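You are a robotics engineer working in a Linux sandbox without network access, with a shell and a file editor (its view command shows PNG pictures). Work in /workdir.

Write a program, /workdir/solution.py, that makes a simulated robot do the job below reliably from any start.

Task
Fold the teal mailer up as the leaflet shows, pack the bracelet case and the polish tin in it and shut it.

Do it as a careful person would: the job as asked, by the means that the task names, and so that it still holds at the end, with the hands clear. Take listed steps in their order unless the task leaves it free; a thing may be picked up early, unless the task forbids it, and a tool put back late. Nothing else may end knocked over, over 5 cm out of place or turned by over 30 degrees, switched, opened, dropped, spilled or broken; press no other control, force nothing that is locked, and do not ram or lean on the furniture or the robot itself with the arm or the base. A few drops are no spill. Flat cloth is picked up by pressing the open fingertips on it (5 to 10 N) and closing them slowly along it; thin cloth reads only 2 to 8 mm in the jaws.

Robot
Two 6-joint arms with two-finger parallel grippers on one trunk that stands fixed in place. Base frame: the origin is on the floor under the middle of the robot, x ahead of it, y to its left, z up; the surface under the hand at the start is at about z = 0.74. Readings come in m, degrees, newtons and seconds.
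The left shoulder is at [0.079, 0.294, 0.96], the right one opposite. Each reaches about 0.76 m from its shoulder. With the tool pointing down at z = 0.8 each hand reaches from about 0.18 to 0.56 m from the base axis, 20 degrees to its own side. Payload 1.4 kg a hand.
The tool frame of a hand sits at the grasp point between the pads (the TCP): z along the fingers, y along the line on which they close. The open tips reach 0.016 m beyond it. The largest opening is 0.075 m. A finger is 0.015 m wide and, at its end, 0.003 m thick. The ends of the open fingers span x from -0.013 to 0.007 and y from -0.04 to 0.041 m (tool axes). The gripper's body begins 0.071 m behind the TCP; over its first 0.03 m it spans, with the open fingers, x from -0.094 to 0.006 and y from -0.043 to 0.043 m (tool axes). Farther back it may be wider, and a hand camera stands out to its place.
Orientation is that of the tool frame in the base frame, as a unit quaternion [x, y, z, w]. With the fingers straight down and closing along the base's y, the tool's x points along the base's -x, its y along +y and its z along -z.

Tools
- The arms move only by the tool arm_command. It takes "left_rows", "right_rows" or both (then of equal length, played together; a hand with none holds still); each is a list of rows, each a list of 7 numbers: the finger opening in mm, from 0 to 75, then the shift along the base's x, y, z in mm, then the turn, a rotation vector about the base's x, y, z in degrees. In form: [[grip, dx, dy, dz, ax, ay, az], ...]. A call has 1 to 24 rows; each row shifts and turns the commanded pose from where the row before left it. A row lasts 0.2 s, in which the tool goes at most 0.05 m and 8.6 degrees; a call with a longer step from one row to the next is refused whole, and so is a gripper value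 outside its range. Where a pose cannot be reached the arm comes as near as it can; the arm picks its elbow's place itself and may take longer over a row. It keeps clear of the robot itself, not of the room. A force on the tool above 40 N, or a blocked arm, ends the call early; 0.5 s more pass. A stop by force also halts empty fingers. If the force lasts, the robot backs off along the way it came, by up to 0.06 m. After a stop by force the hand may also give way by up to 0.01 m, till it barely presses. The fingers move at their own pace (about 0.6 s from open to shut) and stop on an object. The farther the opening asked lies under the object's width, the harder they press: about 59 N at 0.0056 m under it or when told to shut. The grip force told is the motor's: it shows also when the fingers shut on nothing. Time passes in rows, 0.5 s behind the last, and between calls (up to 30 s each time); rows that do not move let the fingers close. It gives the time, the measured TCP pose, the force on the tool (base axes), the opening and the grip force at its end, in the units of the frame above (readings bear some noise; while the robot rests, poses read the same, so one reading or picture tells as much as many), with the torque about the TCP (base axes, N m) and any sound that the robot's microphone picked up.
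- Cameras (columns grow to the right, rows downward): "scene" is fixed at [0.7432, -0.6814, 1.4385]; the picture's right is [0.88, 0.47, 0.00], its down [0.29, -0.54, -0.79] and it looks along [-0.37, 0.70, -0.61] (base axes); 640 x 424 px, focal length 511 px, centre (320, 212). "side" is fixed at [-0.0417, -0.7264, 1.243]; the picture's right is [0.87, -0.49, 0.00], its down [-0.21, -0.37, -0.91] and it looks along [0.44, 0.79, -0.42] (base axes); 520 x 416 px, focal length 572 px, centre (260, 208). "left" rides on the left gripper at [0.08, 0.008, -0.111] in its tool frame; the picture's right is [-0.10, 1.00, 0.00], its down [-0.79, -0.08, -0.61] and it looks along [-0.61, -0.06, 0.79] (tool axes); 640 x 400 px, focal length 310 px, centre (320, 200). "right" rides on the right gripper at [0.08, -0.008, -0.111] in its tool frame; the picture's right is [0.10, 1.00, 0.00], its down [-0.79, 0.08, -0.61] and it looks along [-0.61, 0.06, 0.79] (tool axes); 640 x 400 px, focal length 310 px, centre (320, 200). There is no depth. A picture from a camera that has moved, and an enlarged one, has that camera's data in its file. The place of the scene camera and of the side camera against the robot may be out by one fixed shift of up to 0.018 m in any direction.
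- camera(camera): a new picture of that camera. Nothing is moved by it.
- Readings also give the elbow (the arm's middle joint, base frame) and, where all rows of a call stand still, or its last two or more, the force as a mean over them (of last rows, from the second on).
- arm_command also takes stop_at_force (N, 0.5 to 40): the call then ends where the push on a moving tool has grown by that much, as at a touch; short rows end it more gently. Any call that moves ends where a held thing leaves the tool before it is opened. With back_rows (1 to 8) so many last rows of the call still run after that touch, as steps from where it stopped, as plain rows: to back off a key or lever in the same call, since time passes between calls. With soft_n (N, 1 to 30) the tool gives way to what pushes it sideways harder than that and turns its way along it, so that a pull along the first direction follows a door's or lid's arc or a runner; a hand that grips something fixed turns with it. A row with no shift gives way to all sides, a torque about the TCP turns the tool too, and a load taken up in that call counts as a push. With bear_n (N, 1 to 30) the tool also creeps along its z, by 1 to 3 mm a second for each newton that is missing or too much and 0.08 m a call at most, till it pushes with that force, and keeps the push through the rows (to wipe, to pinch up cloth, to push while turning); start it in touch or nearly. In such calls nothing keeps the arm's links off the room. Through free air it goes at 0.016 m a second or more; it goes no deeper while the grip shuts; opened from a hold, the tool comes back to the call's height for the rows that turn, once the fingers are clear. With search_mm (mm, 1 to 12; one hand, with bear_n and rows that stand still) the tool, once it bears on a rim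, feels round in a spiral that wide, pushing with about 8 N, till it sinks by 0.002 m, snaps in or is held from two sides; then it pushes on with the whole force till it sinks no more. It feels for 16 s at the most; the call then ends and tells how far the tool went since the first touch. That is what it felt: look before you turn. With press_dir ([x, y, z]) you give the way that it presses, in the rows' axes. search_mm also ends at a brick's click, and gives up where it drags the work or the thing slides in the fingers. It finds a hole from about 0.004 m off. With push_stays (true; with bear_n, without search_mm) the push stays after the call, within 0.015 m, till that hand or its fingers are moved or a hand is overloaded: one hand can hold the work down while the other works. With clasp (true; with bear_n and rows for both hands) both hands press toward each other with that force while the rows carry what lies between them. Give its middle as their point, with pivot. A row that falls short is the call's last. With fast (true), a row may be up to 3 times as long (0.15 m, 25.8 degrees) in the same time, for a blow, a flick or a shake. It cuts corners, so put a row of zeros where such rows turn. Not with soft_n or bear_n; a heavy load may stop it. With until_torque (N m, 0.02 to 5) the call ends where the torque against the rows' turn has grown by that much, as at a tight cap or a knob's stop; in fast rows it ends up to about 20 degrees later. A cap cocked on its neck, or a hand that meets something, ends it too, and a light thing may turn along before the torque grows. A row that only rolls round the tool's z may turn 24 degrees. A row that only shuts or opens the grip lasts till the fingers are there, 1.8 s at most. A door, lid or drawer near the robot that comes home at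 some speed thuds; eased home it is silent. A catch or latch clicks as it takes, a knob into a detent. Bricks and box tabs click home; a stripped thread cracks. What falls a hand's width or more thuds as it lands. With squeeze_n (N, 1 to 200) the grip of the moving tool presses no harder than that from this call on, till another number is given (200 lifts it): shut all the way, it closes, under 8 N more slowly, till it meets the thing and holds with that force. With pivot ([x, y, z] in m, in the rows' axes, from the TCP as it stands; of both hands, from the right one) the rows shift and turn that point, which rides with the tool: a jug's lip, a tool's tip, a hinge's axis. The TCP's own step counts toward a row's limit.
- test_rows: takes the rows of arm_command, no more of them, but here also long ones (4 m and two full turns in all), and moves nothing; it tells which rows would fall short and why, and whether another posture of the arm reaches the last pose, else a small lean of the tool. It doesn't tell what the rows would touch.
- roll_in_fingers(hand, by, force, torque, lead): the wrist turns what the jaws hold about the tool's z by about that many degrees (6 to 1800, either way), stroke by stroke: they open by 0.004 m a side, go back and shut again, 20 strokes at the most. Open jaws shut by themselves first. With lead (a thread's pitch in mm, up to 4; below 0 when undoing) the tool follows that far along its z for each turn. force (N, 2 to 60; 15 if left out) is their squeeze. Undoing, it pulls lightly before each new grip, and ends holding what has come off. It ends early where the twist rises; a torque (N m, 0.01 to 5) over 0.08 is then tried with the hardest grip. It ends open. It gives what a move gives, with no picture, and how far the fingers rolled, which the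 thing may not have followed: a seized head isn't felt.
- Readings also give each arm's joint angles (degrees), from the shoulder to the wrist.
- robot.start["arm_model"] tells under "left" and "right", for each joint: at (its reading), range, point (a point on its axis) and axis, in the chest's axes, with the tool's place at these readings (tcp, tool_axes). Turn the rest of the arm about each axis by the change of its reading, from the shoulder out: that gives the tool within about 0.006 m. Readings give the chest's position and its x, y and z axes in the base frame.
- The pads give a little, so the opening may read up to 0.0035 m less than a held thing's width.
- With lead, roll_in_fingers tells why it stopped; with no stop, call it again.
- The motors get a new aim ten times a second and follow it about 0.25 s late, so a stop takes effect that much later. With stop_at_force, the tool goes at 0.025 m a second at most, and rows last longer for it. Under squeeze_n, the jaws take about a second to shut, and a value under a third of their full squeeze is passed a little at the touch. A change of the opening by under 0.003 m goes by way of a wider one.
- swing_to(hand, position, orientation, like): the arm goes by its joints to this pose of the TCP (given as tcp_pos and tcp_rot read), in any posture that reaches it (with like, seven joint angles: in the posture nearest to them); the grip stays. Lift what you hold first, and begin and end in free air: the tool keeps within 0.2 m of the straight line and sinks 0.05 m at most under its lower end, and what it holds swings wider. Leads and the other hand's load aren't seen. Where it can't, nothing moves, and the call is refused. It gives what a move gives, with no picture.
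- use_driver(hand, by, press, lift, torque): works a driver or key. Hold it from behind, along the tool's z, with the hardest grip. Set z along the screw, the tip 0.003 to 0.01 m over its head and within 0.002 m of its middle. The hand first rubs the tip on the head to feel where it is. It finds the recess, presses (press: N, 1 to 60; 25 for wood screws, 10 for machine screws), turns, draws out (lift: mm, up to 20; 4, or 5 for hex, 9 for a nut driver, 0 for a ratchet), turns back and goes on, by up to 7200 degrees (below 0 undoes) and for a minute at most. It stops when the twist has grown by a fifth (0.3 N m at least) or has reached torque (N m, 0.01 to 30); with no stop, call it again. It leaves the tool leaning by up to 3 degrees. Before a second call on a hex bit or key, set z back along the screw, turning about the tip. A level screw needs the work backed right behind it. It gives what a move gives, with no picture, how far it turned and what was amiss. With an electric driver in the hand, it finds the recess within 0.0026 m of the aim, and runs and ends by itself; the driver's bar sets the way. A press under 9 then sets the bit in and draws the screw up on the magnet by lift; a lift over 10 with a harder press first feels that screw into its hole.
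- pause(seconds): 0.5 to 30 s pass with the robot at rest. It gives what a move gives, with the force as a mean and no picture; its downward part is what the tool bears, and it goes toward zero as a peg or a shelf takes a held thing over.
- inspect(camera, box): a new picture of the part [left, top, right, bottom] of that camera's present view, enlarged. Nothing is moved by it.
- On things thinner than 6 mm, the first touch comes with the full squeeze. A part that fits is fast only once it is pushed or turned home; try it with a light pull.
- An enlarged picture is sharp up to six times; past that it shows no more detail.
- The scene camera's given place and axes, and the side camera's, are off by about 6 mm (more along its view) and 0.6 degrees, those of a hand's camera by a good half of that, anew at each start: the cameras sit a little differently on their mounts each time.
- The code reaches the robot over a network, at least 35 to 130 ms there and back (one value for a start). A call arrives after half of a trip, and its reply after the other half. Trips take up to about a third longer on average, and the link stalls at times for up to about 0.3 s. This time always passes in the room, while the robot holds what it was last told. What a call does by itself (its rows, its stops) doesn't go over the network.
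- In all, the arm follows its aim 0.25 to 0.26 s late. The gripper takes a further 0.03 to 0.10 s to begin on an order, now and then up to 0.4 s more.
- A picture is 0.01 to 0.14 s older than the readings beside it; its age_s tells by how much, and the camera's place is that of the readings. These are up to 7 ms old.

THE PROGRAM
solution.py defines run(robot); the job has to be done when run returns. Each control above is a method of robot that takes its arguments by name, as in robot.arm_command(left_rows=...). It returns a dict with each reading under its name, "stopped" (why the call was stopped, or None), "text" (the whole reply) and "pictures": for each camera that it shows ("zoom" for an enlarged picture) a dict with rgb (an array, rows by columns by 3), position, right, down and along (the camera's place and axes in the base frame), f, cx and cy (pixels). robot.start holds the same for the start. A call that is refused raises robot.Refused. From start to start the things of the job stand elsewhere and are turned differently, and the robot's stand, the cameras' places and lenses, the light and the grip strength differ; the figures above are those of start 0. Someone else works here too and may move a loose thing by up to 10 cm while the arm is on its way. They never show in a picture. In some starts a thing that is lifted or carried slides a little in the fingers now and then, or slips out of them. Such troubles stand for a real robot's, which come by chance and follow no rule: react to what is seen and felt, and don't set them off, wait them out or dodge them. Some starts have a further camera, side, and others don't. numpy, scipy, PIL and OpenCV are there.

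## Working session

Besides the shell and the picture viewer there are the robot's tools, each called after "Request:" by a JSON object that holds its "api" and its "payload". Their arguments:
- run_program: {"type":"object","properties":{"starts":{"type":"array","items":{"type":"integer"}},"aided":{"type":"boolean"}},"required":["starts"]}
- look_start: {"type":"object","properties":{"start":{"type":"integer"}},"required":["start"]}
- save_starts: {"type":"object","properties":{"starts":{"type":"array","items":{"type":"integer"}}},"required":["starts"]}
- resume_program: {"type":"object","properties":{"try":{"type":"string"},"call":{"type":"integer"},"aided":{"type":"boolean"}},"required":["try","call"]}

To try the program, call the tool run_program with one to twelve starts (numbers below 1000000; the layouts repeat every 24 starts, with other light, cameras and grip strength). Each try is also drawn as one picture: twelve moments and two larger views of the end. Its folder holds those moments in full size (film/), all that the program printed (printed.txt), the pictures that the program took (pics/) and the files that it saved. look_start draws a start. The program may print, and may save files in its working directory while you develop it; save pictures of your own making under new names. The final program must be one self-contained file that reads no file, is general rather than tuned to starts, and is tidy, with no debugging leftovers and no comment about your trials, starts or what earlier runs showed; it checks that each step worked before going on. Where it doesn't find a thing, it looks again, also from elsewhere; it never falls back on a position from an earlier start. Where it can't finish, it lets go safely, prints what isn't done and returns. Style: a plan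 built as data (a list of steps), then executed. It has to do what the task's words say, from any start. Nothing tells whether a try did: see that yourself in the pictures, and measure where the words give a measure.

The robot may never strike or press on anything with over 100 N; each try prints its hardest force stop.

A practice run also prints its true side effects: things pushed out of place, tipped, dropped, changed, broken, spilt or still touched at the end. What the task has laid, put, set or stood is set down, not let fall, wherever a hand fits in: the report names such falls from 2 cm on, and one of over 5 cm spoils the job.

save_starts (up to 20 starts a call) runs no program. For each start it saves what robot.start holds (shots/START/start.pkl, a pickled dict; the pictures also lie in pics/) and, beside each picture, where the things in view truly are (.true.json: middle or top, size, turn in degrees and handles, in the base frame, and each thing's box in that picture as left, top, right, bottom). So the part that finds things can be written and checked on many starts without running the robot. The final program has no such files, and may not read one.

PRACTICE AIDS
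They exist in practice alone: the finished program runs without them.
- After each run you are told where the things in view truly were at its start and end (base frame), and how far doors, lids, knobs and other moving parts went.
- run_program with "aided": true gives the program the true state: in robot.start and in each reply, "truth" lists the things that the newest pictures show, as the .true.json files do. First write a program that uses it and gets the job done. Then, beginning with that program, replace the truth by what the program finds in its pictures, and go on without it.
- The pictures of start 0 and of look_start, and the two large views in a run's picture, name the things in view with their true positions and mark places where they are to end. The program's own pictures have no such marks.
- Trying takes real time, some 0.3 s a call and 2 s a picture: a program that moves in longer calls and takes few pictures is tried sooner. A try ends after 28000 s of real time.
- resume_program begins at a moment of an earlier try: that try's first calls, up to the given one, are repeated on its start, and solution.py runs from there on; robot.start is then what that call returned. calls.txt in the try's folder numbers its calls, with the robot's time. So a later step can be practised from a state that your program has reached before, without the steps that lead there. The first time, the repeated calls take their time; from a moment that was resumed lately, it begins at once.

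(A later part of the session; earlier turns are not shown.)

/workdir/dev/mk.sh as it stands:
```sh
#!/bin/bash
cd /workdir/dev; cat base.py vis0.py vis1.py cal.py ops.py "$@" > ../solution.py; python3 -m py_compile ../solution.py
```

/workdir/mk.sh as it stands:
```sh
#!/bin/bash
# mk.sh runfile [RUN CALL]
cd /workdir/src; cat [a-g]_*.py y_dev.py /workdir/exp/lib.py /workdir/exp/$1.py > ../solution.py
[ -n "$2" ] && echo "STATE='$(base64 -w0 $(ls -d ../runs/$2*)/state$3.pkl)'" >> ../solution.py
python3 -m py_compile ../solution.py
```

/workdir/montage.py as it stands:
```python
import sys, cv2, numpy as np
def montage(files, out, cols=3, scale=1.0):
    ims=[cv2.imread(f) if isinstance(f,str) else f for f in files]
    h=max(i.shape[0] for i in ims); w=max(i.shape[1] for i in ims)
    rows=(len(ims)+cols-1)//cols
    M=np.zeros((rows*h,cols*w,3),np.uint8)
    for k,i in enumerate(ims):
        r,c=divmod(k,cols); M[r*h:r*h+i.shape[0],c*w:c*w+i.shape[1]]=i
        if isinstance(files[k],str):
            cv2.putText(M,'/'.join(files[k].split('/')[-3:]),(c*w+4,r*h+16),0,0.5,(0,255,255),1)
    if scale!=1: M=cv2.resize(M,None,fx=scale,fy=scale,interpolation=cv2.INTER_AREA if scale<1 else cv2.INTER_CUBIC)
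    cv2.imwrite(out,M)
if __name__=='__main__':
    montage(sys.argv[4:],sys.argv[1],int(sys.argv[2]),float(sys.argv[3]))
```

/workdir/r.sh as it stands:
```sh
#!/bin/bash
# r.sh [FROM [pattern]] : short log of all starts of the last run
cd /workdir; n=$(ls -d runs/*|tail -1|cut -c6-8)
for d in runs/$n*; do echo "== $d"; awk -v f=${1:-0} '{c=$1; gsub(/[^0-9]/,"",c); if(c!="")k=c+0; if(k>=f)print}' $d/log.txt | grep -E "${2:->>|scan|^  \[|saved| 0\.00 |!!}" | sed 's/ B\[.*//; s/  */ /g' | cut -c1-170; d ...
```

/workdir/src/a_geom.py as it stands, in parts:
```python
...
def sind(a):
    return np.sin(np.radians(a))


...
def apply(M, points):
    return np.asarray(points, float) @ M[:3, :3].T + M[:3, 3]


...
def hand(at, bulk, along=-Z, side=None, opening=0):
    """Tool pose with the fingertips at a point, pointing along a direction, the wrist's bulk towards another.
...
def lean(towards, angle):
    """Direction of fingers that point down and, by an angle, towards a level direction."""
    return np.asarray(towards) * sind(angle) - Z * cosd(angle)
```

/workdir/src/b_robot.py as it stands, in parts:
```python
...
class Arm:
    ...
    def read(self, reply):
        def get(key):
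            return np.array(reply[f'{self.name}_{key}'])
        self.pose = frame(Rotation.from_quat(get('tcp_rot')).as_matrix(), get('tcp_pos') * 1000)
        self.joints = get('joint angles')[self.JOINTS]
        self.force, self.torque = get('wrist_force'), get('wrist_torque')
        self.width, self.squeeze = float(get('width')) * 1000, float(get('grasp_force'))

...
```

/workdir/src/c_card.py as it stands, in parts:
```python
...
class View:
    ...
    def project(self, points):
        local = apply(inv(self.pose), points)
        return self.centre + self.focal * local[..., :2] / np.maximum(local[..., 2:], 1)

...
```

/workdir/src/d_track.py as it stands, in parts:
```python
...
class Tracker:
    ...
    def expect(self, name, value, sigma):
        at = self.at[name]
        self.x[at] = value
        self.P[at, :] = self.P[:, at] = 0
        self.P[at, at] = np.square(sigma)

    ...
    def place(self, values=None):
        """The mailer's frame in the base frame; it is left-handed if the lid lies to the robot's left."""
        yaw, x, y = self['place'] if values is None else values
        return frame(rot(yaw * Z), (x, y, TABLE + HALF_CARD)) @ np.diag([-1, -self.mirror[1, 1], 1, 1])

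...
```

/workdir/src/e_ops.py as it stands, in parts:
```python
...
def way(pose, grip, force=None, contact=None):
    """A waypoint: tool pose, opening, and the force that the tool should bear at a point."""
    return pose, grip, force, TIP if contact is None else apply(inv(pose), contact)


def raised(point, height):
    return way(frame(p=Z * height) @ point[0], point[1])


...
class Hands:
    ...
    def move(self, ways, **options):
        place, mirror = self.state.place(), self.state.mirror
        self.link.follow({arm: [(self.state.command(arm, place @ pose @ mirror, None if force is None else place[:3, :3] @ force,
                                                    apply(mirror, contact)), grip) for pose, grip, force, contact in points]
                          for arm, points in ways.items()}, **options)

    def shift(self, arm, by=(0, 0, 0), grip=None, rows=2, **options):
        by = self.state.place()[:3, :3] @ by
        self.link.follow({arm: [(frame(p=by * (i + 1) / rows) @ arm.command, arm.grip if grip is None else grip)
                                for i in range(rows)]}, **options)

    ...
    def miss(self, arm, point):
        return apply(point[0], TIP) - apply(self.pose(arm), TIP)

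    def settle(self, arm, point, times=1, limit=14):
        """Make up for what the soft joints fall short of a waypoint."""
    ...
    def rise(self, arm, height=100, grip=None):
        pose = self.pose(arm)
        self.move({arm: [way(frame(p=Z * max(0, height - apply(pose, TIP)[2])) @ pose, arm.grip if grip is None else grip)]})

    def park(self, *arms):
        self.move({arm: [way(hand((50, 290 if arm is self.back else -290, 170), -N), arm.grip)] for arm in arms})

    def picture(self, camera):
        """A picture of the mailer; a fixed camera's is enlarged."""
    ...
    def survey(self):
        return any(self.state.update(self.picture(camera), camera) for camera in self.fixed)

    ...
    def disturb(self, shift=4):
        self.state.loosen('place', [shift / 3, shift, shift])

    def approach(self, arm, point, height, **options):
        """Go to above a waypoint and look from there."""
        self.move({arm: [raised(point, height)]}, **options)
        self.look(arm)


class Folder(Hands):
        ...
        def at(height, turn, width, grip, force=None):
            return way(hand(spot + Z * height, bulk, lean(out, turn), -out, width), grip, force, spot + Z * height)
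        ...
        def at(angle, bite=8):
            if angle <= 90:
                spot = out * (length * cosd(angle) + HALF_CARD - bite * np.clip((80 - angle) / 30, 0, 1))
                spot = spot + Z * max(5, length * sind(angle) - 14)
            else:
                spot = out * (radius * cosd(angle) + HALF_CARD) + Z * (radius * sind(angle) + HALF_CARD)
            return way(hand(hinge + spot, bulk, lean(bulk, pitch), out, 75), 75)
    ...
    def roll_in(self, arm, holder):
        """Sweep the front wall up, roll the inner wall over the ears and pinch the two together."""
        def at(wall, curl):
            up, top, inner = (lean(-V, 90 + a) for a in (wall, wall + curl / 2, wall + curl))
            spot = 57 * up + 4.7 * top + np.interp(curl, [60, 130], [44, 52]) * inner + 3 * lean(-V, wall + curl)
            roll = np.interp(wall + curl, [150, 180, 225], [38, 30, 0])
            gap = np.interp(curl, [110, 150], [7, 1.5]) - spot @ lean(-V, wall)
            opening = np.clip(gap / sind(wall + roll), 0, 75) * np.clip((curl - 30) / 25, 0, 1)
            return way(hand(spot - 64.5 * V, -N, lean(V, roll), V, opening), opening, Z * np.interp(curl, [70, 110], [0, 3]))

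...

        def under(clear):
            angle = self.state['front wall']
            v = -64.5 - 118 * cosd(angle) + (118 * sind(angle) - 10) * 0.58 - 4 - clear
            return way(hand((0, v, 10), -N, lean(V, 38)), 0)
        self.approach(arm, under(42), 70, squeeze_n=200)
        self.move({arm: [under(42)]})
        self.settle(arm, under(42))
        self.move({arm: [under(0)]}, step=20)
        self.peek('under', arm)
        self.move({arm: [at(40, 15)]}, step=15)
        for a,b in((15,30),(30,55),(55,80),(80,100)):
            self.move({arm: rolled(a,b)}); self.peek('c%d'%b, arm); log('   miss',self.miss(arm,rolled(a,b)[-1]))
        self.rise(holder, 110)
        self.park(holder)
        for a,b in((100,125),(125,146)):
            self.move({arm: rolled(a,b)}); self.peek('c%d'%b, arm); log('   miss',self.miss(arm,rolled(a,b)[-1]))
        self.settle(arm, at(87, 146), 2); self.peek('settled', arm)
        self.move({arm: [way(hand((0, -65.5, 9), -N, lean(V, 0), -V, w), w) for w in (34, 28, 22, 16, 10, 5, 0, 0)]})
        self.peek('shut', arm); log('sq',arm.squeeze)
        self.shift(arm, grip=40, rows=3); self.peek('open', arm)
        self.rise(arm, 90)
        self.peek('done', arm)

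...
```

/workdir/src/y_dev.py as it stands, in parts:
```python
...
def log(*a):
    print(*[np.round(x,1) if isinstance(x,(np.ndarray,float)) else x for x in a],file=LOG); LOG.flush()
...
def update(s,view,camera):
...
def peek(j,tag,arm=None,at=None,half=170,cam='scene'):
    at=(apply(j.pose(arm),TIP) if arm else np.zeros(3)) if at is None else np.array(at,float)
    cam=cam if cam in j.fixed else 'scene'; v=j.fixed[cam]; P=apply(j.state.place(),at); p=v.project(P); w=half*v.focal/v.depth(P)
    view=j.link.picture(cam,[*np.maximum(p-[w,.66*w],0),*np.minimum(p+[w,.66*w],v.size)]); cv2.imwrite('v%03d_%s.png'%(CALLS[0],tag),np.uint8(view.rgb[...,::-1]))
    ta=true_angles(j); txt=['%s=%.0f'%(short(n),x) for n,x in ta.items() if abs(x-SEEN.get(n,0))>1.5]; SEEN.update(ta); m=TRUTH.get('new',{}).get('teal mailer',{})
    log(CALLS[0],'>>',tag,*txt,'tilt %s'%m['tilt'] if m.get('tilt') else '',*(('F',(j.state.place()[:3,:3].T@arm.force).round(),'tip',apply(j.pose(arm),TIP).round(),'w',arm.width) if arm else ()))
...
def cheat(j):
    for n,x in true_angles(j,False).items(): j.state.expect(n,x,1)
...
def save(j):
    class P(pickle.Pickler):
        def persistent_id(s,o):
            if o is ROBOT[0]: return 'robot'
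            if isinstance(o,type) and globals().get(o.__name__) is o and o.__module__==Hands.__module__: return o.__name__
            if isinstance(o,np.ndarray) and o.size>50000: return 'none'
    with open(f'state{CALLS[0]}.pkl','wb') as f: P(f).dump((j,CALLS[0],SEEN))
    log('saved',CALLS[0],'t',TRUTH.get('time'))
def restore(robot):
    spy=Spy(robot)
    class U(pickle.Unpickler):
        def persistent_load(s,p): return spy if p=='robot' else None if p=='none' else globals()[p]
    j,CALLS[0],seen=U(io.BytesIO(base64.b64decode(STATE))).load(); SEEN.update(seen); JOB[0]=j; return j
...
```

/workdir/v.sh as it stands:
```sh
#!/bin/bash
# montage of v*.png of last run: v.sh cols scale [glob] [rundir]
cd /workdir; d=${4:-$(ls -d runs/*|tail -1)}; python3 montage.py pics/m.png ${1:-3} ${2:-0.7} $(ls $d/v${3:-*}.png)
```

Request:
{"api": "resume_program", "payload": {"try": "048_start8", "call": 221, "aided": true}}

```text
start 8: the program ran to its end; ended at 360 s after 18 calls; force stops 0; side effects: post mailer is still touched; post mailer inner is still touched; picture: runs/049_start8/film.png
truly, at the start (base frame, m): teal mailer middle [0.421, 0.046, 0.741], turned 167.0 degrees; bracelet case middle [0.548, 0.357, 0.748], turned -2.0 degrees; teal mailer inside top [0.421, 0.045, 0.742], turned 167.0 degrees; polish tin middle [0.363, -0.313, 0.748], turned 94.0 degrees; teal mailer right front ear middle [0.331, 0.161, 0.741], turned to -0.0 degrees (shut 90.0, open 0.0); teal mailer right lid wing middle [0.277, -0.111, 0.741], turned to 0.0 degrees (shut 90.0, open 0.0); teal mailer right back ear middle [0.289, -0.017, 0.741], turned to 0.0 degrees (shut 90.0, open 0.0); teal mailer right side middle [0.309, 0.072, 0.741], turned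 to -0.0 degrees (shut 90.0, open 0.0); teal mailer lid middle [0.379, -0.132, 0.741], turned to -0.0 degrees (shut 90.0, open 0.0); teal mailer back wall middle [0.399, -0.045, 0.741], turned to -0.0 degrees (shut 90.0, open 0.0); teal mailer front wall middle [0.442, 0.137, 0.741], turned to -0.0 degrees (shut 90.0, open 0.0); teal mailer wall top middle [0.449, 0.167, 0.741], turned to -0.0 degrees (shut 90.0, open 0.0); teal mailer inner wall middle [0.456, 0.196, 0.741], turned to -0.0 degrees (shut 90.0, open 0.0); teal mailer lid flap middle [0.359, -0.215, 0.741], turned to -0.0 degrees (shut 90.0, open 0.0); teal mailer left lid wing middle [0.479, -0.159, 0.741], turned to 0.0 degrees (shut 90.0, open 0.0); teal mailer left back ear middle [0.511, -0.069, 0.741], turned to 0.0 degrees (shut 90.0, open 0.0)
truly, at the end (base frame, m): teal mailer middle [0.42, 0.041, 0.741], turned 174.0 degrees; bracelet case middle [0.548, 0.357, 0.748], turned -2.0 degrees; teal mailer inside top [0.419, 0.04, 0.742], turned 174.0 degrees; polish tin middle [0.363, -0.313, 0.748], turned 94.0 degrees; teal mailer front wall middle [0.426, 0.106, 0.77], turned to 89.7 degrees (shut 90.0, open 0.0); teal mailer inner wall middle [0.426, 0.1, 0.772], turned to 107.7 degrees (shut 90.0, open 0.0); teal mailer wall top middle [0.426, 0.104, 0.799], turned to 69.9 degrees (shut 90.0, open 0.0); teal mailer right front ear middle [0.369, 0.109, 0.77], turned to 89.6 degrees (shut 90.0, open 0.0); teal mailer left front ear middle [0.483, 0.097, 0.77], turned to 89.6 degrees (shut 90.0, open 0.0); teal mailer right side middle [0.334, 0.05, 0.77], turned to 89.2 degrees (shut 90.0, open 0.0); teal mailer left side middle [0.506, 0.032, 0.77], turned to 88.6 degrees (shut 90.0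, open 0.0); teal mailer right back ear middle [0.356, -0.018, 0.77], turned to 83.8 degrees (shut 90.0, open 0.0); teal mailer left back ear middle [0.47, -0.029, 0.77], turned to 84.8 degrees (shut 90.0, open 0.0); teal mailer back wall middle [0.41, -0.051, 0.741], turned to 0.0 degrees (shut 90.0, open 0.0); teal mailer lid flap middle [0.392, -0.225, 0.745], turned to 10.1 degrees (shut 90.0, open 0.0); teal mailer right lid wing middle [0.297, -0.133, 0.741], turned to 0.2 degrees (shut 90.0, open 0.0)
truly, parts that move: teal mailer right front ear turns from 90 (shut) to 0 (open) degrees: -0 at the start, -0 to 114.5 on the way, 89.6 at the end; teal mailer right lid wing turns from 90 (shut) to 0 (open) degrees: 0 at the start, 0 to 0.2 on the way, 0.2 at the end; teal mailer right back ear turns from 90 (shut) to 0 (open) degrees: 0 at the start, 0 to 84.7 on the way, 83.8 at the end; teal mailer right side turns from 90 (shut) to 0 (open) degrees: -0 at the start, -0 to 91.6 on the way, 89.2 at the end; teal mailer lid turns from 90 (shut) to 0 (open) degrees: -0 at the start, -0.3 to -0 on the way, -0.3 at the end; teal mailer back wall turns from 90 (shut) to 0 (open) degrees: -0 at the start, -2.1 to 1.1 on the way, 0 at the end; teal mailer front wall turns from 90 (shut) to 0 (open) degrees: -0 at the start, -0 to 91.6 on the way, 89.7 at the end; teal mailer wall top turns from 90 (shut) to 0 (open) degrees: -0 at the start, -0 to 74.3 on the way, 69.9 at the end
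```

```bash
cd /workdir; ./r.sh 0 . 
```

```text
== runs/049_start8
223 >> 8mm fw=90 iw=107 wt=73 bw=-0 F [ 1. -0. 2.] tip [ 3. -72. 15.] w 7.1
225 >> down F [ 5. -2. 8.] tip [ 4. -75. 4.] w 7.1
227 >> sq10 F [ 3. -2. 8.] tip [ 4. -74. 4.] w 6.1
229 >> sq10 down F [ 6. -2. 19.] tip [ 4. -74. 1.] w 6.1
231 >> sq200 F [ 5. -2. 18.] tip [ 4. -74. 1.] w 5.3
233 >> roll8 iw=110 wt=71 bw=-2 tilt 5 F [-2. -0. 14.] tip [ 3. -75. 2.] w 5.8
235 >> roll-8 iw=108 wt=73 bw=1 tilt 1 F [ 2. -6. 13.] tip [ 1. -68. 5.] w 6.2
237 >> roll0 F [-4. 1. 13.] tip [ -1. -70. 3.] w 5.2
239 >> open wt=70 F [-4. 0. 5.] tip [ 0. -81. 6.] w 40.4
```

```bash
cd /workdir; python3 - <<'E'
p='src/e_ops.py'; s=open(p).read()
s=s.replace("np.interp(curl, [60, 130], [44, 52]) * inner","np.interp(curl, [60, 100, 140, 150], [44, 30, 30, 52]) * inner")
s=s.replace("roll = np.interp(wall + curl, [150, 180, 225], [38, 30, 0])","roll = np.interp(wall + curl, [150, 190, 235], [38, 30, 0])")
s=s.replace("for a,b in((100,125),(125,146)):","for a,b in((100,120),(120,140)):")
s=s.replace("self.settle(arm, at(87, 146), 2); self.peek('settled', arm)","self.settle(arm, at(87, 140), 1); self.peek('settled', arm)\n        self.move({arm: [way(hand((0, -66, z), -N, -Z, -V, w), w, Z * 3) for z, w in ((24, 36), (16, 38), (9, 40))]}); self.peek('slid', arm)")
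s=s.replace("self.shift(arm, grip=40, rows=3); self.peek('open', arm)\n        self.rise(arm, 90)\n","self.shift(arm, grip=60, rows=4); self.peek('open', arm)\n        self.rise(arm, 90)\n")
open(p,'w').write(s)
E
cat > exp/b.py <<'E'
def run(robot):
    j=restore(robot); a,h=j.front,j.back
    j.roll_in(a,h); save(j)
E
./mk.sh b 045_start8 196
```

```text
(no output)
```

Request:
{"api": "resume_program", "payload": {"try": "045_start8", "call": 196, "aided": true}}

```text
start 8: the program ran to its end; ended at 348 s after 31 calls; force stops 0; side effects: none; picture: runs/050_start8/film.png
truly, at the start (base frame, m): teal mailer middle [0.421, 0.046, 0.741], turned 167.0 degrees; bracelet case middle [0.548, 0.357, 0.748], turned -2.0 degrees; teal mailer inside top [0.421, 0.045, 0.742], turned 167.0 degrees; polish tin middle [0.363, -0.313, 0.748], turned 94.0 degrees; teal mailer right front ear middle [0.331, 0.161, 0.741], turned to -0.0 degrees (shut 90.0, open 0.0); teal mailer right lid wing middle [0.277, -0.111, 0.741], turned to 0.0 degrees (shut 90.0, open 0.0); teal mailer right back ear middle [0.289, -0.017, 0.741], turned to 0.0 degrees (shut 90.0, open 0.0); teal mailer right side middle [0.309, 0.072, 0.741], turned to -0.0 degrees (shut 90.0, open 0.0); teal mailer lid middle [0.379, -0.132, 0.741], turned to -0.0 degrees (shut 90.0, open 0.0); teal mailer back wall middle [0.399, -0.045, 0.741], turned to -0.0 degrees (shut 90.0, open 0.0); teal mailer front wall middle [0.442, 0.137, 0.741], turned to -0.0 degrees (shut 90.0, open 0.0); teal mailer wall top middle [0.449, 0.167, 0.741], turned to -0.0 degrees (shut 90.0, open 0.0); teal mailer inner wall middle [0.456, 0.196, 0.741], turned to -0.0 degrees (shut 90.0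, open 0.0); teal mailer lid flap middle [0.359, -0.215, 0.741], turned to -0.0 degrees (shut 90.0, open 0.0); teal mailer left lid wing middle [0.479, -0.159, 0.741], turned to 0.0 degrees (shut 90.0, open 0.0); teal mailer left back ear middle [0.511, -0.069, 0.741], turned to 0.0 degrees (shut 90.0, open 0.0)
truly, at the end (base frame, m): teal mailer middle [0.418, 0.034, 0.741], turned 175.0 degrees; bracelet case middle [0.548, 0.357, 0.748], turned -2.0 degrees; teal mailer inside top [0.418, 0.033, 0.742], turned 175.0 degrees; polish tin middle [0.363, -0.313, 0.748], turned 94.0 degrees; teal mailer inner wall middle [0.424, 0.11, 0.807], turned to 43.3 degrees (shut 90.0, open 0.0); teal mailer wall top middle [0.426, 0.133, 0.788], turned to 48.8 degrees (shut 90.0, open 0.0); teal mailer front wall middle [0.425, 0.116, 0.764], turned to 51.9 degrees (shut 90.0, open 0.0); teal mailer right front ear middle [0.365, 0.101, 0.771], turned to 89.0 degrees (shut 90.0, open 0.0); teal mailer left front ear middle [0.483, 0.094, 0.773], turned to 83.1 degrees (shut 90.0, open 0.0); teal mailer right side middle [0.33, 0.041, 0.77], turned to 86.9 degrees (shut 90.0, open 0.0); teal mailer left side middle [0.507, 0.026, 0.769], turned to 83.0 degrees (shut 90.0, open 0.0); teal mailer right back ear middle [0.354, -0.026, 0.771], turned to 84.0 degrees (shut 90.0, open 0.0); teal mailer left back ear middle [0.472, -0.036, 0.773], turned to 85.0 degrees (shut 90.0, open 0.0); teal mailer lid flap middle [0.395, -0.233, 0.745], turned to 10.1 degrees (shut 90.0, open 0.0); teal mailer back wall middle [0.41, -0.059, 0.741], turned to -0.0 degrees (shut 90.0, open 0.0); teal mailer right lid wing middle [0.298, -0.143, 0.741], turned to 0.2 degrees (shut 90.0, open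 0.0)
truly, parts that move: teal mailer right front ear turns from 90 (shut) to 0 (open) degrees: -0 at the start, -0 to 112.8 on the way, 89 at the end; teal mailer right lid wing turns from 90 (shut) to 0 (open) degrees: 0 at the start, 0 to 0.2 on the way, 0.2 at the end; teal mailer right back ear turns from 90 (shut) to 0 (open) degrees: 0 at the start, 0 to 84.7 on the way, 84 at the end; teal mailer right side turns from 90 (shut) to 0 (open) degrees: -0 at the start, -0 to 91.4 on the way, 86.9 at the end; teal mailer lid turns from 90 (shut) to 0 (open) degrees: -0 at the start, -0.3 to -0 on the way, -0.3 at the end; teal mailer back wall turns from 90 (shut) to 0 (open) degrees: -0 at the start, -0 to 0.3 on the way, -0 at the end; teal mailer front wall turns from 90 (shut) to 0 (open) degrees: -0 at the start, -0 to 91.2 on the way, 51.9 at the end; teal mailer wall top turns from 90 (shut) to 0 (open) degrees: -0 at the start, -0 to 86.9 on the way, 48.8 at the end
```

```bash
cd /workdir; ./r.sh 206 . ; ./v.sh 4 0.5
```

```text
== runs/050_start8
207 >> c55 fw=83 ffe=87 F [-0. -1. 1.] tip [ -1. -94. 84.] w 44.1
 miss [ 1.2 5.5 -1.8]
209 >> c80 wt=14 iw=12 fw=91 nfe=105 ffe=95 F [ 1. -3. 5.] tip [ -1. -77. 68.] w 48.0
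 miss [ 1.4 5.6 -4.2]
211 >> c100 wt=61 ffe=110 fs=80 F [ 1. -2. 4.] tip [ -2. -63. 56.] w 43.0
 miss [ 1.9 0.8 -3.7]
215 >> c120 wt=76 nfe=113 fs=87 F [-0. -2. 8.] tip [ -3. -55. 53.] w 38.5
 miss [ 2.8 -1.4 -9.3]
217 >> c140 wt=87 nfe=107 ffe=104 ns=91 fs=91 F [ 2. -2. 11.] tip [ -3. -50. 54.] w 29.1
 miss [ 3.3 -5.1 -16.2]
219 >> settled F [-3. 1. 16.] tip [ -4. -50. 52.] w 29.1
221 >> slid ffe=102 F [-2. -5. 20.] tip [ -4. -48. 53.] w 39.4
223 >> shut iw=84 nfe=90 ffe=90 F [-0. 2. 12.] tip [ -5. -53. 39.] w 9.1
sq 54.0
225 >> open fw=57 wt=49 iw=44 ffe=84 ns=87 fs=83 F [ 2. -1. 1.] tip [ 4. -65. 10.] w 59.9
227 >> done fw=52 F [ 3. -0. -2.] tip [ 7. -67. 85.] w 59.9
saved 227 t 347.6
```

```bash
cd /workdir && python3 - <<'E'
p='src/e_ops.py'; s=open(p).read()
old=s[s.index("        def at(wall, curl):"):s.index("        def under(clear):")]
new='''        def at(wall, curl, reach=45):
            up, top, inner = (lean(-V, 90 + a) for a in (wall, wall + 0.7 * curl, wall + curl))
            spot = 57 * up + 4.7 * top + reach * inner + 3 * lean(-V, wall + curl)
            roll = np.interp(wall + curl, [150, 190, 235], [38, 30, 0])
            gap = np.interp(curl, [80, 120], [6, 2]) - spot @ lean(-V, wall)
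            opening = np.clip(gap / sind(wall + roll), 0, 75) * np.clip((curl - 25) / 25, 0, 1)
            return way(hand(spot - 64.5 * V, -N, lean(V, roll), V, opening), opening, Z * np.interp(curl, [60, 110], [0, 3]))

        def through(*stages):
            return [at(*(np.array(a) + part * np.subtract(b, a))) for a, b in zip(stages, stages[1:]) for part in np.linspace(0, 1, 6)]

'''
s=s.replace(old,new)
old=s[s.index("        self.move({arm: [at(40, 15)]}, step=15)"):s.index("        self.move({arm: [way(hand((0, -65.5, 9)")]
new='''        self.move({arm: [at(40, 12)]}, step=15)
        path=[(40,12),(88,20),(86,55),(84,85),(62,50),(80,72),(84,92),None,(84,92),(86,118),(87,142)]
        for a,b in zip(path,path[1:]):
            if b is None: self.rise(holder, 110); self.park(holder)
            elif a: self.move({arm: through(a,b)}); self.peek('c%d_%d'%b, arm); log('   miss',self.miss(arm,at(*b)))
        self.move({arm: [way(hand((0, -66, z), -N, -Z, -V, w), w, Z * 3) for z, w in ((18, 38), (9, 40))]}); self.peek('slid', arm)
'''
s=s.replace(old,new)
open(p,'w').write(s)
E
./mk.sh b 045_start8 196
```

```text
(no output)
```

Request:
{"api": "resume_program", "payload": {"try": "045_start8", "call": 196, "aided": true}}

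```text
start 8: the program ran to its end; ended at 351 s after 33 calls; force stops 0; side effects: none; picture: runs/051_start8/film.png
truly, at the start (base frame, m): teal mailer middle [0.421, 0.046, 0.741], turned 167.0 degrees; bracelet case middle [0.548, 0.357, 0.748], turned -2.0 degrees; teal mailer inside top [0.421, 0.045, 0.742], turned 167.0 degrees; polish tin middle [0.363, -0.313, 0.748], turned 94.0 degrees; teal mailer right front ear middle [0.331, 0.161, 0.741], turned to -0.0 degrees (shut 90.0, open 0.0); teal mailer right lid wing middle [0.277, -0.111, 0.741], turned to 0.0 degrees (shut 90.0, open 0.0); teal mailer right back ear middle [0.289, -0.017, 0.741], turned to 0.0 degrees (shut 90.0, open 0.0); teal mailer right side middle [0.309, 0.072, 0.741], turned to -0.0 degrees (shut 90.0, open 0.0); teal mailer lid middle [0.379, -0.132, 0.741], turned to -0.0 degrees (shut 90.0, open 0.0); teal mailer back wall middle [0.399, -0.045, 0.741], turned to -0.0 degrees (shut 90.0, open 0.0); teal mailer front wall middle [0.442, 0.137, 0.741], turned to -0.0 degrees (shut 90.0, open 0.0); teal mailer wall top middle [0.449, 0.167, 0.741], turned to -0.0 degrees (shut 90.0, open 0.0); teal mailer inner wall middle [0.456, 0.196, 0.741], turned to -0.0 degrees (shut 90.0, open 0.0); teal mailer lid flap middle [0.359, -0.215, 0.741], turned to -0.0 degrees (shut 90.0, open 0.0); teal mailer left lid wing middle [0.479, -0.159, 0.741], turned to 0.0 degrees (shut 90.0, open 0.0); teal mailer left back ear middle [0.511, -0.069, 0.741], turned to 0.0 degrees (shut 90.0, open 0.0)
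truly, at the end (base frame, m): teal mailer middle [0.416, 0.038, 0.741], turned 175.0 degrees; bracelet case middle [0.548, 0.357, 0.748], turned -2.0 degrees; teal mailer inside top [0.416, 0.036, 0.742], turned 175.0 degrees; polish tin middle [0.363, -0.313, 0.748], turned 94.0 degrees; teal mailer wall top middle [0.422, 0.1, 0.799], turned to 73.1 degrees (shut 90.0, open 0.0); teal mailer inner wall middle [0.421, 0.097, 0.771], turned to 105.8 degrees (shut 90.0, open 0.0); teal mailer front wall middle [0.422, 0.102, 0.77], turned to 89.7 degrees (shut 90.0, open 0.0); teal mailer right front ear middle [0.365, 0.105, 0.769], turned to 89.6 degrees (shut 90.0, open 0.0); teal mailer left front ear middle [0.478, 0.095, 0.769], turned to 89.6 degrees (shut 90.0, open 0.0); teal mailer right side middle [0.331, 0.045, 0.77], turned to 90.4 degrees (shut 90.0, open 0.0); teal mailer left side middle [0.502, 0.03, 0.77], turned to 90.1 degrees (shut 90.0, open 0.0); teal mailer right back ear middle [0.354, -0.023, 0.769], turned to 83.8 degrees (shut 90.0, open 0.0); teal mailer left back ear middle [0.467, -0.032, 0.769], turned to 84.9 degrees (shut 90.0, open 0.0); teal mailer back wall middle [0.408, -0.055, 0.741], turned to -0.0 degrees (shut 90.0, open 0.0); teal mailer lid flap middle [0.393, -0.229, 0.745], turned to 10.2 degrees (shut 90.0, open 0.0); teal mailer right lid wing middle [0.296, -0.139, 0.741], turned to 0.2 degrees (shut 90.0, open 0.0)
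truly, parts that move: teal mailer right front ear turns from 90 (shut) to 0 (open) degrees: -0 at the start, -0 to 100.7 on the way, 89.6 at the end; teal mailer right lid wing turns from 90 (shut) to 0 (open) degrees: 0 at the start, 0 to 0.2 on the way, 0.2 at the end; teal mailer right back ear turns from 90 (shut) to 0 (open) degrees: 0 at the start, 0 to 84.7 on the way, 83.8 at the end; teal mailer right side turns from 90 (shut) to 0 (open) degrees: -0 at the start, -0 to 90.5 on the way, 90.4 at the end; teal mailer lid turns from 90 (shut) to 0 (open) degrees: -0 at the start, -0.3 to -0 on the way, -0.2 at the end; teal mailer back wall turns from 90 (shut) to 0 (open) degrees: -0 at the start, -0.1 to 0.3 on the way, -0 at the end; teal mailer front wall turns from 90 (shut) to 0 (open) degrees: -0 at the start, -0 to 90.9 on the way, 89.7 at the end; teal mailer wall top turns from 90 (shut) to 0 (open) degrees: -0 at the start, -0 to 102.2 on the way, 73.1 at the end
```

```bash
cd /workdir; ./r.sh 203 . ; ./v.sh 4 0.5
```

```text
== runs/051_start8
205 >> c88_20 iw=6 wt=6 fw=90 ffe=92 F [-5. -1. -2.] tip [ -0. -60. 102.] w 0.0
 miss [0.3 5.9 3.5]
207 >> c86_55 iw=14 wt=27 nfe=101 ffe=99 F [-0. -1. 3.] tip [ -2. -54. 84.] w 53.2
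 miss [ 2. 0.5 -8.8]
209 >> c84_85 wt=57 nfe=93 ffe=107 fs=80 F [-0. -1. 3.] tip [ -2. -47. 59.] w 61.6
 miss [ 1.8 -2. -5.2]
211 >> c62_50 iw=4 wt=36 fw=72 nfe=90 ffe=86 F [-2. 0. -1.] tip [ 2. -93. 82.] w 41.5
 miss [-2. -0.5 2.9]
213 >> c80_72 wt=47 iw=7 fw=90 ffe=96 F [-2. -1. 3.] tip [ 0. -58. 69.] w 58.2
 miss [-0.5 1.9 -3.1]
215 >> c84_92 wt=68 iw=15 nfe=95 ffe=99 fs=86 F [ 2. -1. 1.] tip [ -0. -49. 50.] w 60.7
 miss [ 0.2 2.2 -0.9]
219 >> c86_118 iw=19 wt=99 nfe=92 ffe=92 ns=90 fs=90 F [ 3. -1. 2.] tip [ -2. -47. 30.] w 50.6
 miss [1.9 2.3 3.7]
221 >> c87_142 iw=39 wt=102 F [ 5. -4. 3.] tip [ -3. -49. 20.] w 40.0
 miss [ 2.8 -0.5 2.6]
223 >> slid iw=41 F [ 2. -1. 3.] tip [ -2. -49. 5.] w 39.5
225 >> shut iw=106 wt=74 F [-3. 1. 0.] tip [ 2. -64. 6.] w 6.2
sq 12.3
227 >> open F [-2. 1. -1.] tip [ 2. -66. 7.] w 60.3
229 >> done F [ 2. -1. -2.] tip [ 5. -68. 85.] w 60.3
saved 229 t 350.8
```

```bash
cd /workdir; cat > exp/b.py <<'E'
def close(j,h,tag):
    v=j.link.picture(h.name); j.state.update(v,h.name); p=v.project(apply(j.state.place(),[[-48,-60,0],[48,-60,0]]))
    for k,q in enumerate(p):
        z=j.link.picture(h.name,[*(q-[60,38]),*(q+[60,38])]); cv2.imwrite('v%03d_%s.png'%(CALLS[0],tag),np.uint8(z.rgb[::-1,::-1,::-1]))
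def run(robot):
    j=restore(robot); a,h=j.front,j.back; cheat(j)
    for n in('front wall','wall top','inner wall','near side','far side','near front ear','far front ear'): j.state.expect(n,90,1)
    j.disturb(8); j.survey(); j.park(a)
    view=way(hand((0,-20,75),-V,lean(-V,0)),75)
    j.move({h:[raised(view,40),view]}); close(j,h,'before'); j.rise(h,110); j.park(h)
    def P(z,g,f=0,roll=0): return way(hand((0,-62,z),-N,lean(V,roll)),g,Z*f)
    j.approach(a,P(7,40),90); j.move({a:[P(7,40)]}); j.settle(a,P(7,40)); j.shift(a,grip=0,rows=1); j.shift(a,rows=3); j.peek('pinch',a); log('sq',a.squeeze)
    for r in(-6,-12,0,6,0): j.move({a:[P(7,0,3,r)]*3},turn=3); j.peek('roll%d'%r,a)
    j.shift(a,grip=40,rows=3); j.peek('open',a); j.rise(a); j.park(a); j.disturb(8); j.survey()
    j.move({h:[raised(view,40),view]}); close(j,h,'after'); j.rise(h,110); save(j)
E
./mk.sh b 051_start8 229
```

```text
(no output)
```

Request:
{"api": "resume_program", "payload": {"try": "051_start8", "call": 229, "aided": true}}

```text
start 8: the program ran to its end; ended at 387 s after 35 calls; force stops 0; side effects: none; picture: runs/052_start8/film.png
truly, at the start (base frame, m): teal mailer middle [0.421, 0.046, 0.741], turned 167.0 degrees; bracelet case middle [0.548, 0.357, 0.748], turned -2.0 degrees; teal mailer inside top [0.421, 0.045, 0.742], turned 167.0 degrees; polish tin middle [0.363, -0.313, 0.748], turned 94.0 degrees; teal mailer right front ear middle [0.331, 0.161, 0.741], turned to -0.0 degrees (shut 90.0, open 0.0); teal mailer right lid wing middle [0.277, -0.111, 0.741], turned to 0.0 degrees (shut 90.0, open 0.0); teal mailer right back ear middle [0.289, -0.017, 0.741], turned to 0.0 degrees (shut 90.0, open 0.0); teal mailer right side middle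 [0.309, 0.072, 0.741], turned to -0.0 degrees (shut 90.0, open 0.0); teal mailer lid middle [0.379, -0.132, 0.741], turned to -0.0 degrees (shut 90.0, open 0.0); teal mailer back wall middle [0.399, -0.045, 0.741], turned to -0.0 degrees (shut 90.0, open 0.0); teal mailer front wall middle [0.442, 0.137, 0.741], turned to -0.0 degrees (shut 90.0, open 0.0); teal mailer wall top middle [0.449, 0.167, 0.741], turned to -0.0 degrees (shut 90.0, open 0.0); teal mailer inner wall middle [0.456, 0.196, 0.741], turned to -0.0 degrees (shut 90.0, open 0.0); teal mailer lid flap middle [0.359, -0.215, 0.741], turned to -0.0 degrees (shut 90.0, open 0.0); teal mailer left lid wing middle [0.479, -0.159, 0.741], turned to 0.0 degrees (shut 90.0, open 0.0); teal mailer left back ear middle [0.511, -0.069, 0.741], turned to 0.0 degrees (shut 90.0, open 0.0)
truly, at the end (base frame, m): teal mailer middle [0.419, 0.036, 0.741], turned 175.0 degrees; bracelet case middle [0.548, 0.357, 0.748], turned -2.0 degrees; teal mailer inside top [0.418, 0.035, 0.742], turned 175.0 degrees; polish tin middle [0.363, -0.313, 0.748], turned 94.0 degrees; teal mailer wall top middle [0.424, 0.098, 0.799], turned to 73.3 degrees (shut 90.0, open 0.0); teal mailer right back ear middle [0.356, -0.024, 0.769], turned to 83.7 degrees (shut 90.0, open 0.0); teal mailer left back ear middle [0.469, -0.034, 0.769], turned to 84.8 degrees (shut 90.0, open 0.0); teal mailer right side middle [0.333, 0.044, 0.77], turned to 90.4 degrees (shut 90.0, open 0.0); teal mailer inner wall middle [0.424, 0.095, 0.771], turned to 105.6 degrees (shut 90.0, open 0.0); teal mailer front wall middle [0.424, 0.101, 0.77], turned to 89.7 degrees (shut 90.0, open 0.0); teal mailer left side middle [0.504, 0.028, 0.77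], turned to 90.0 degrees (shut 90.0, open 0.0); teal mailer right front ear middle [0.368, 0.103, 0.769], turned to 89.6 degrees (shut 90.0, open 0.0); teal mailer back wall middle [0.41, -0.057, 0.741], turned to 0.0 degrees (shut 90.0, open 0.0); teal mailer left front ear middle [0.48, 0.093, 0.769], turned to 89.6 degrees (shut 90.0, open 0.0); teal mailer lid middle [0.402, -0.146, 0.741], turned to -0.0 degrees (shut 90.0, open 0.0); teal mailer right lid wing middle [0.299, -0.14, 0.741], turned to 0.2 degrees (shut 90.0, open 0.0)
truly, parts that move: teal mailer right front ear turns from 90 (shut) to 0 (open) degrees: -0 at the start, -0 to 100.7 on the way, 89.6 at the end; teal mailer right lid wing turns from 90 (shut) to 0 (open) degrees: 0 at the start, 0 to 0.2 on the way, 0.2 at the end; teal mailer right back ear turns from 90 (shut) to 0 (open) degrees: 0 at the start, 0 to 84.7 on the way, 83.7 at the end; teal mailer right side turns from 90 (shut) to 0 (open) degrees: -0 at the start, -0 to 90.5 on the way, 90.4 at the end; teal mailer lid turns from 90 (shut) to 0 (open) degrees: -0 at the start, -0.3 to -0 on the way, -0 at the end; teal mailer back wall turns from 90 (shut) to 0 (open) degrees: -0 at the start, -1.8 to 5.7 on the way, 0 at the end; teal mailer front wall turns from 90 (shut) to 0 (open) degrees: -0 at the start, -0 to 90.9 on the way, 89.7 at the end; teal mailer wall top turns from 90 (shut) to 0 (open) degrees: -0 at the start, -0 to 102.2 on the way, 73.3 at the end
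```

```bash
cd /workdir; ./r.sh 203 . ; ./v.sh 2 0.8 '*[er].png'
```

```text
== runs/052_start8
230 scene 0.84 wt=73/89~1 iw=106/90~1
 [232] right hand out of reach, approached as far as the arm can: row 11 (row 11: joint 4 at its end (1 is at the shoulder); short by 0.019 m and 5.0 degrees)
233 right 0.76 wt=73/89~1 iw=106/91~1
239 left 0.87 wt=73/89~1 iw=106/91~1
244 >> pinch F [ 2. -1. 0.] tip [ 2. -62. 5.] w 5.5
sq 53.9
246 >> roll-6 iw=105 wt=75 bw=2 tilt 2 F [ 3. -2. 4.] tip [ -1. -59. 9.] w 5.5
248 >> roll-12 bw=6 tilt 6 F [ 2. -2. 7.] tip [ -3. -57. 16.] w 6.0
250 >> roll0 iw=106 wt=74 bw=-0 F [-3. 2. 3.] tip [ -3. -61. 5.] w 5.4
252 >> roll6 tilt 6 F [-2. 1. 3.] tip [ -3. -62. 5.] w 5.4
254 >> roll0 tilt 1 F [1. 0. 3.] tip [ -1. -61. 5.] w 5.4
256 >> open bw=0 F [ 1. -0. 2.] tip [ -1. -62. 2.] w 40.6
259 scene 0.88 wt=73/89~1 iw=106/91~1
 [260] right hand out of reach, approached as far as the arm can: row 11 (row 11: joint 4 at its end (1 is at the shoulder); short by 0.028 m and 7.0 degrees)
261 right 0.84 wt=73/89~1 iw=106/91~1
saved 264 t 387.3ls: cannot access 'runs/052_start8/v*[er].png.png': No such file or directory
Traceback (most recent call last):
  File "/workdir/montage.py", line 14, in <module>
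    montage(sys.argv[4:],sys.argv[1],int(sys.argv[2]),float(sys.argv[3]))
    ~~~~~~~^^^^^^^^^^^^^^^^^^^^^^^^^^^^^^^^^^^^^^^^^^^^^^^^^^^^^^^^^^^^^^
  File "/workdir/montage.py", line 4, in montage
    h=max(i.shape[0] for i in ims); w=max(i.shape[1] for i in ims)
ValueError: max() iterable argument is empty
```

View /workdir/pics/m.png

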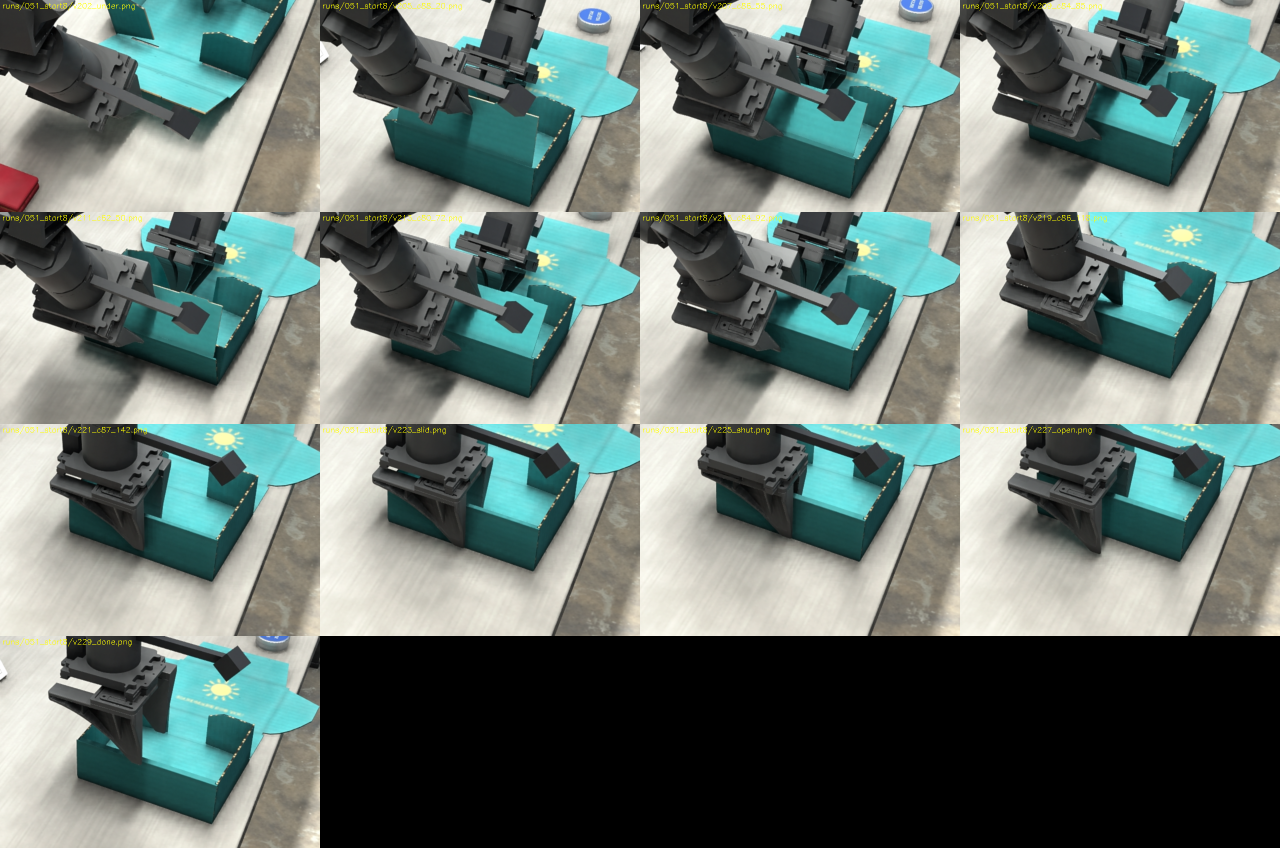

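```bash
cd /workdir && python3 montage.py pics/m.png 2 0.8 runs/052_start8/v*after.png; grep -il "click\|sound" runs/05[12]_start8/*.txt; grep -rhi "click\|sound" runs/0[45]*/log.txt runs/0[45]*/printed.txt | sort | uniq -c | head
```

```text
(no output)
```

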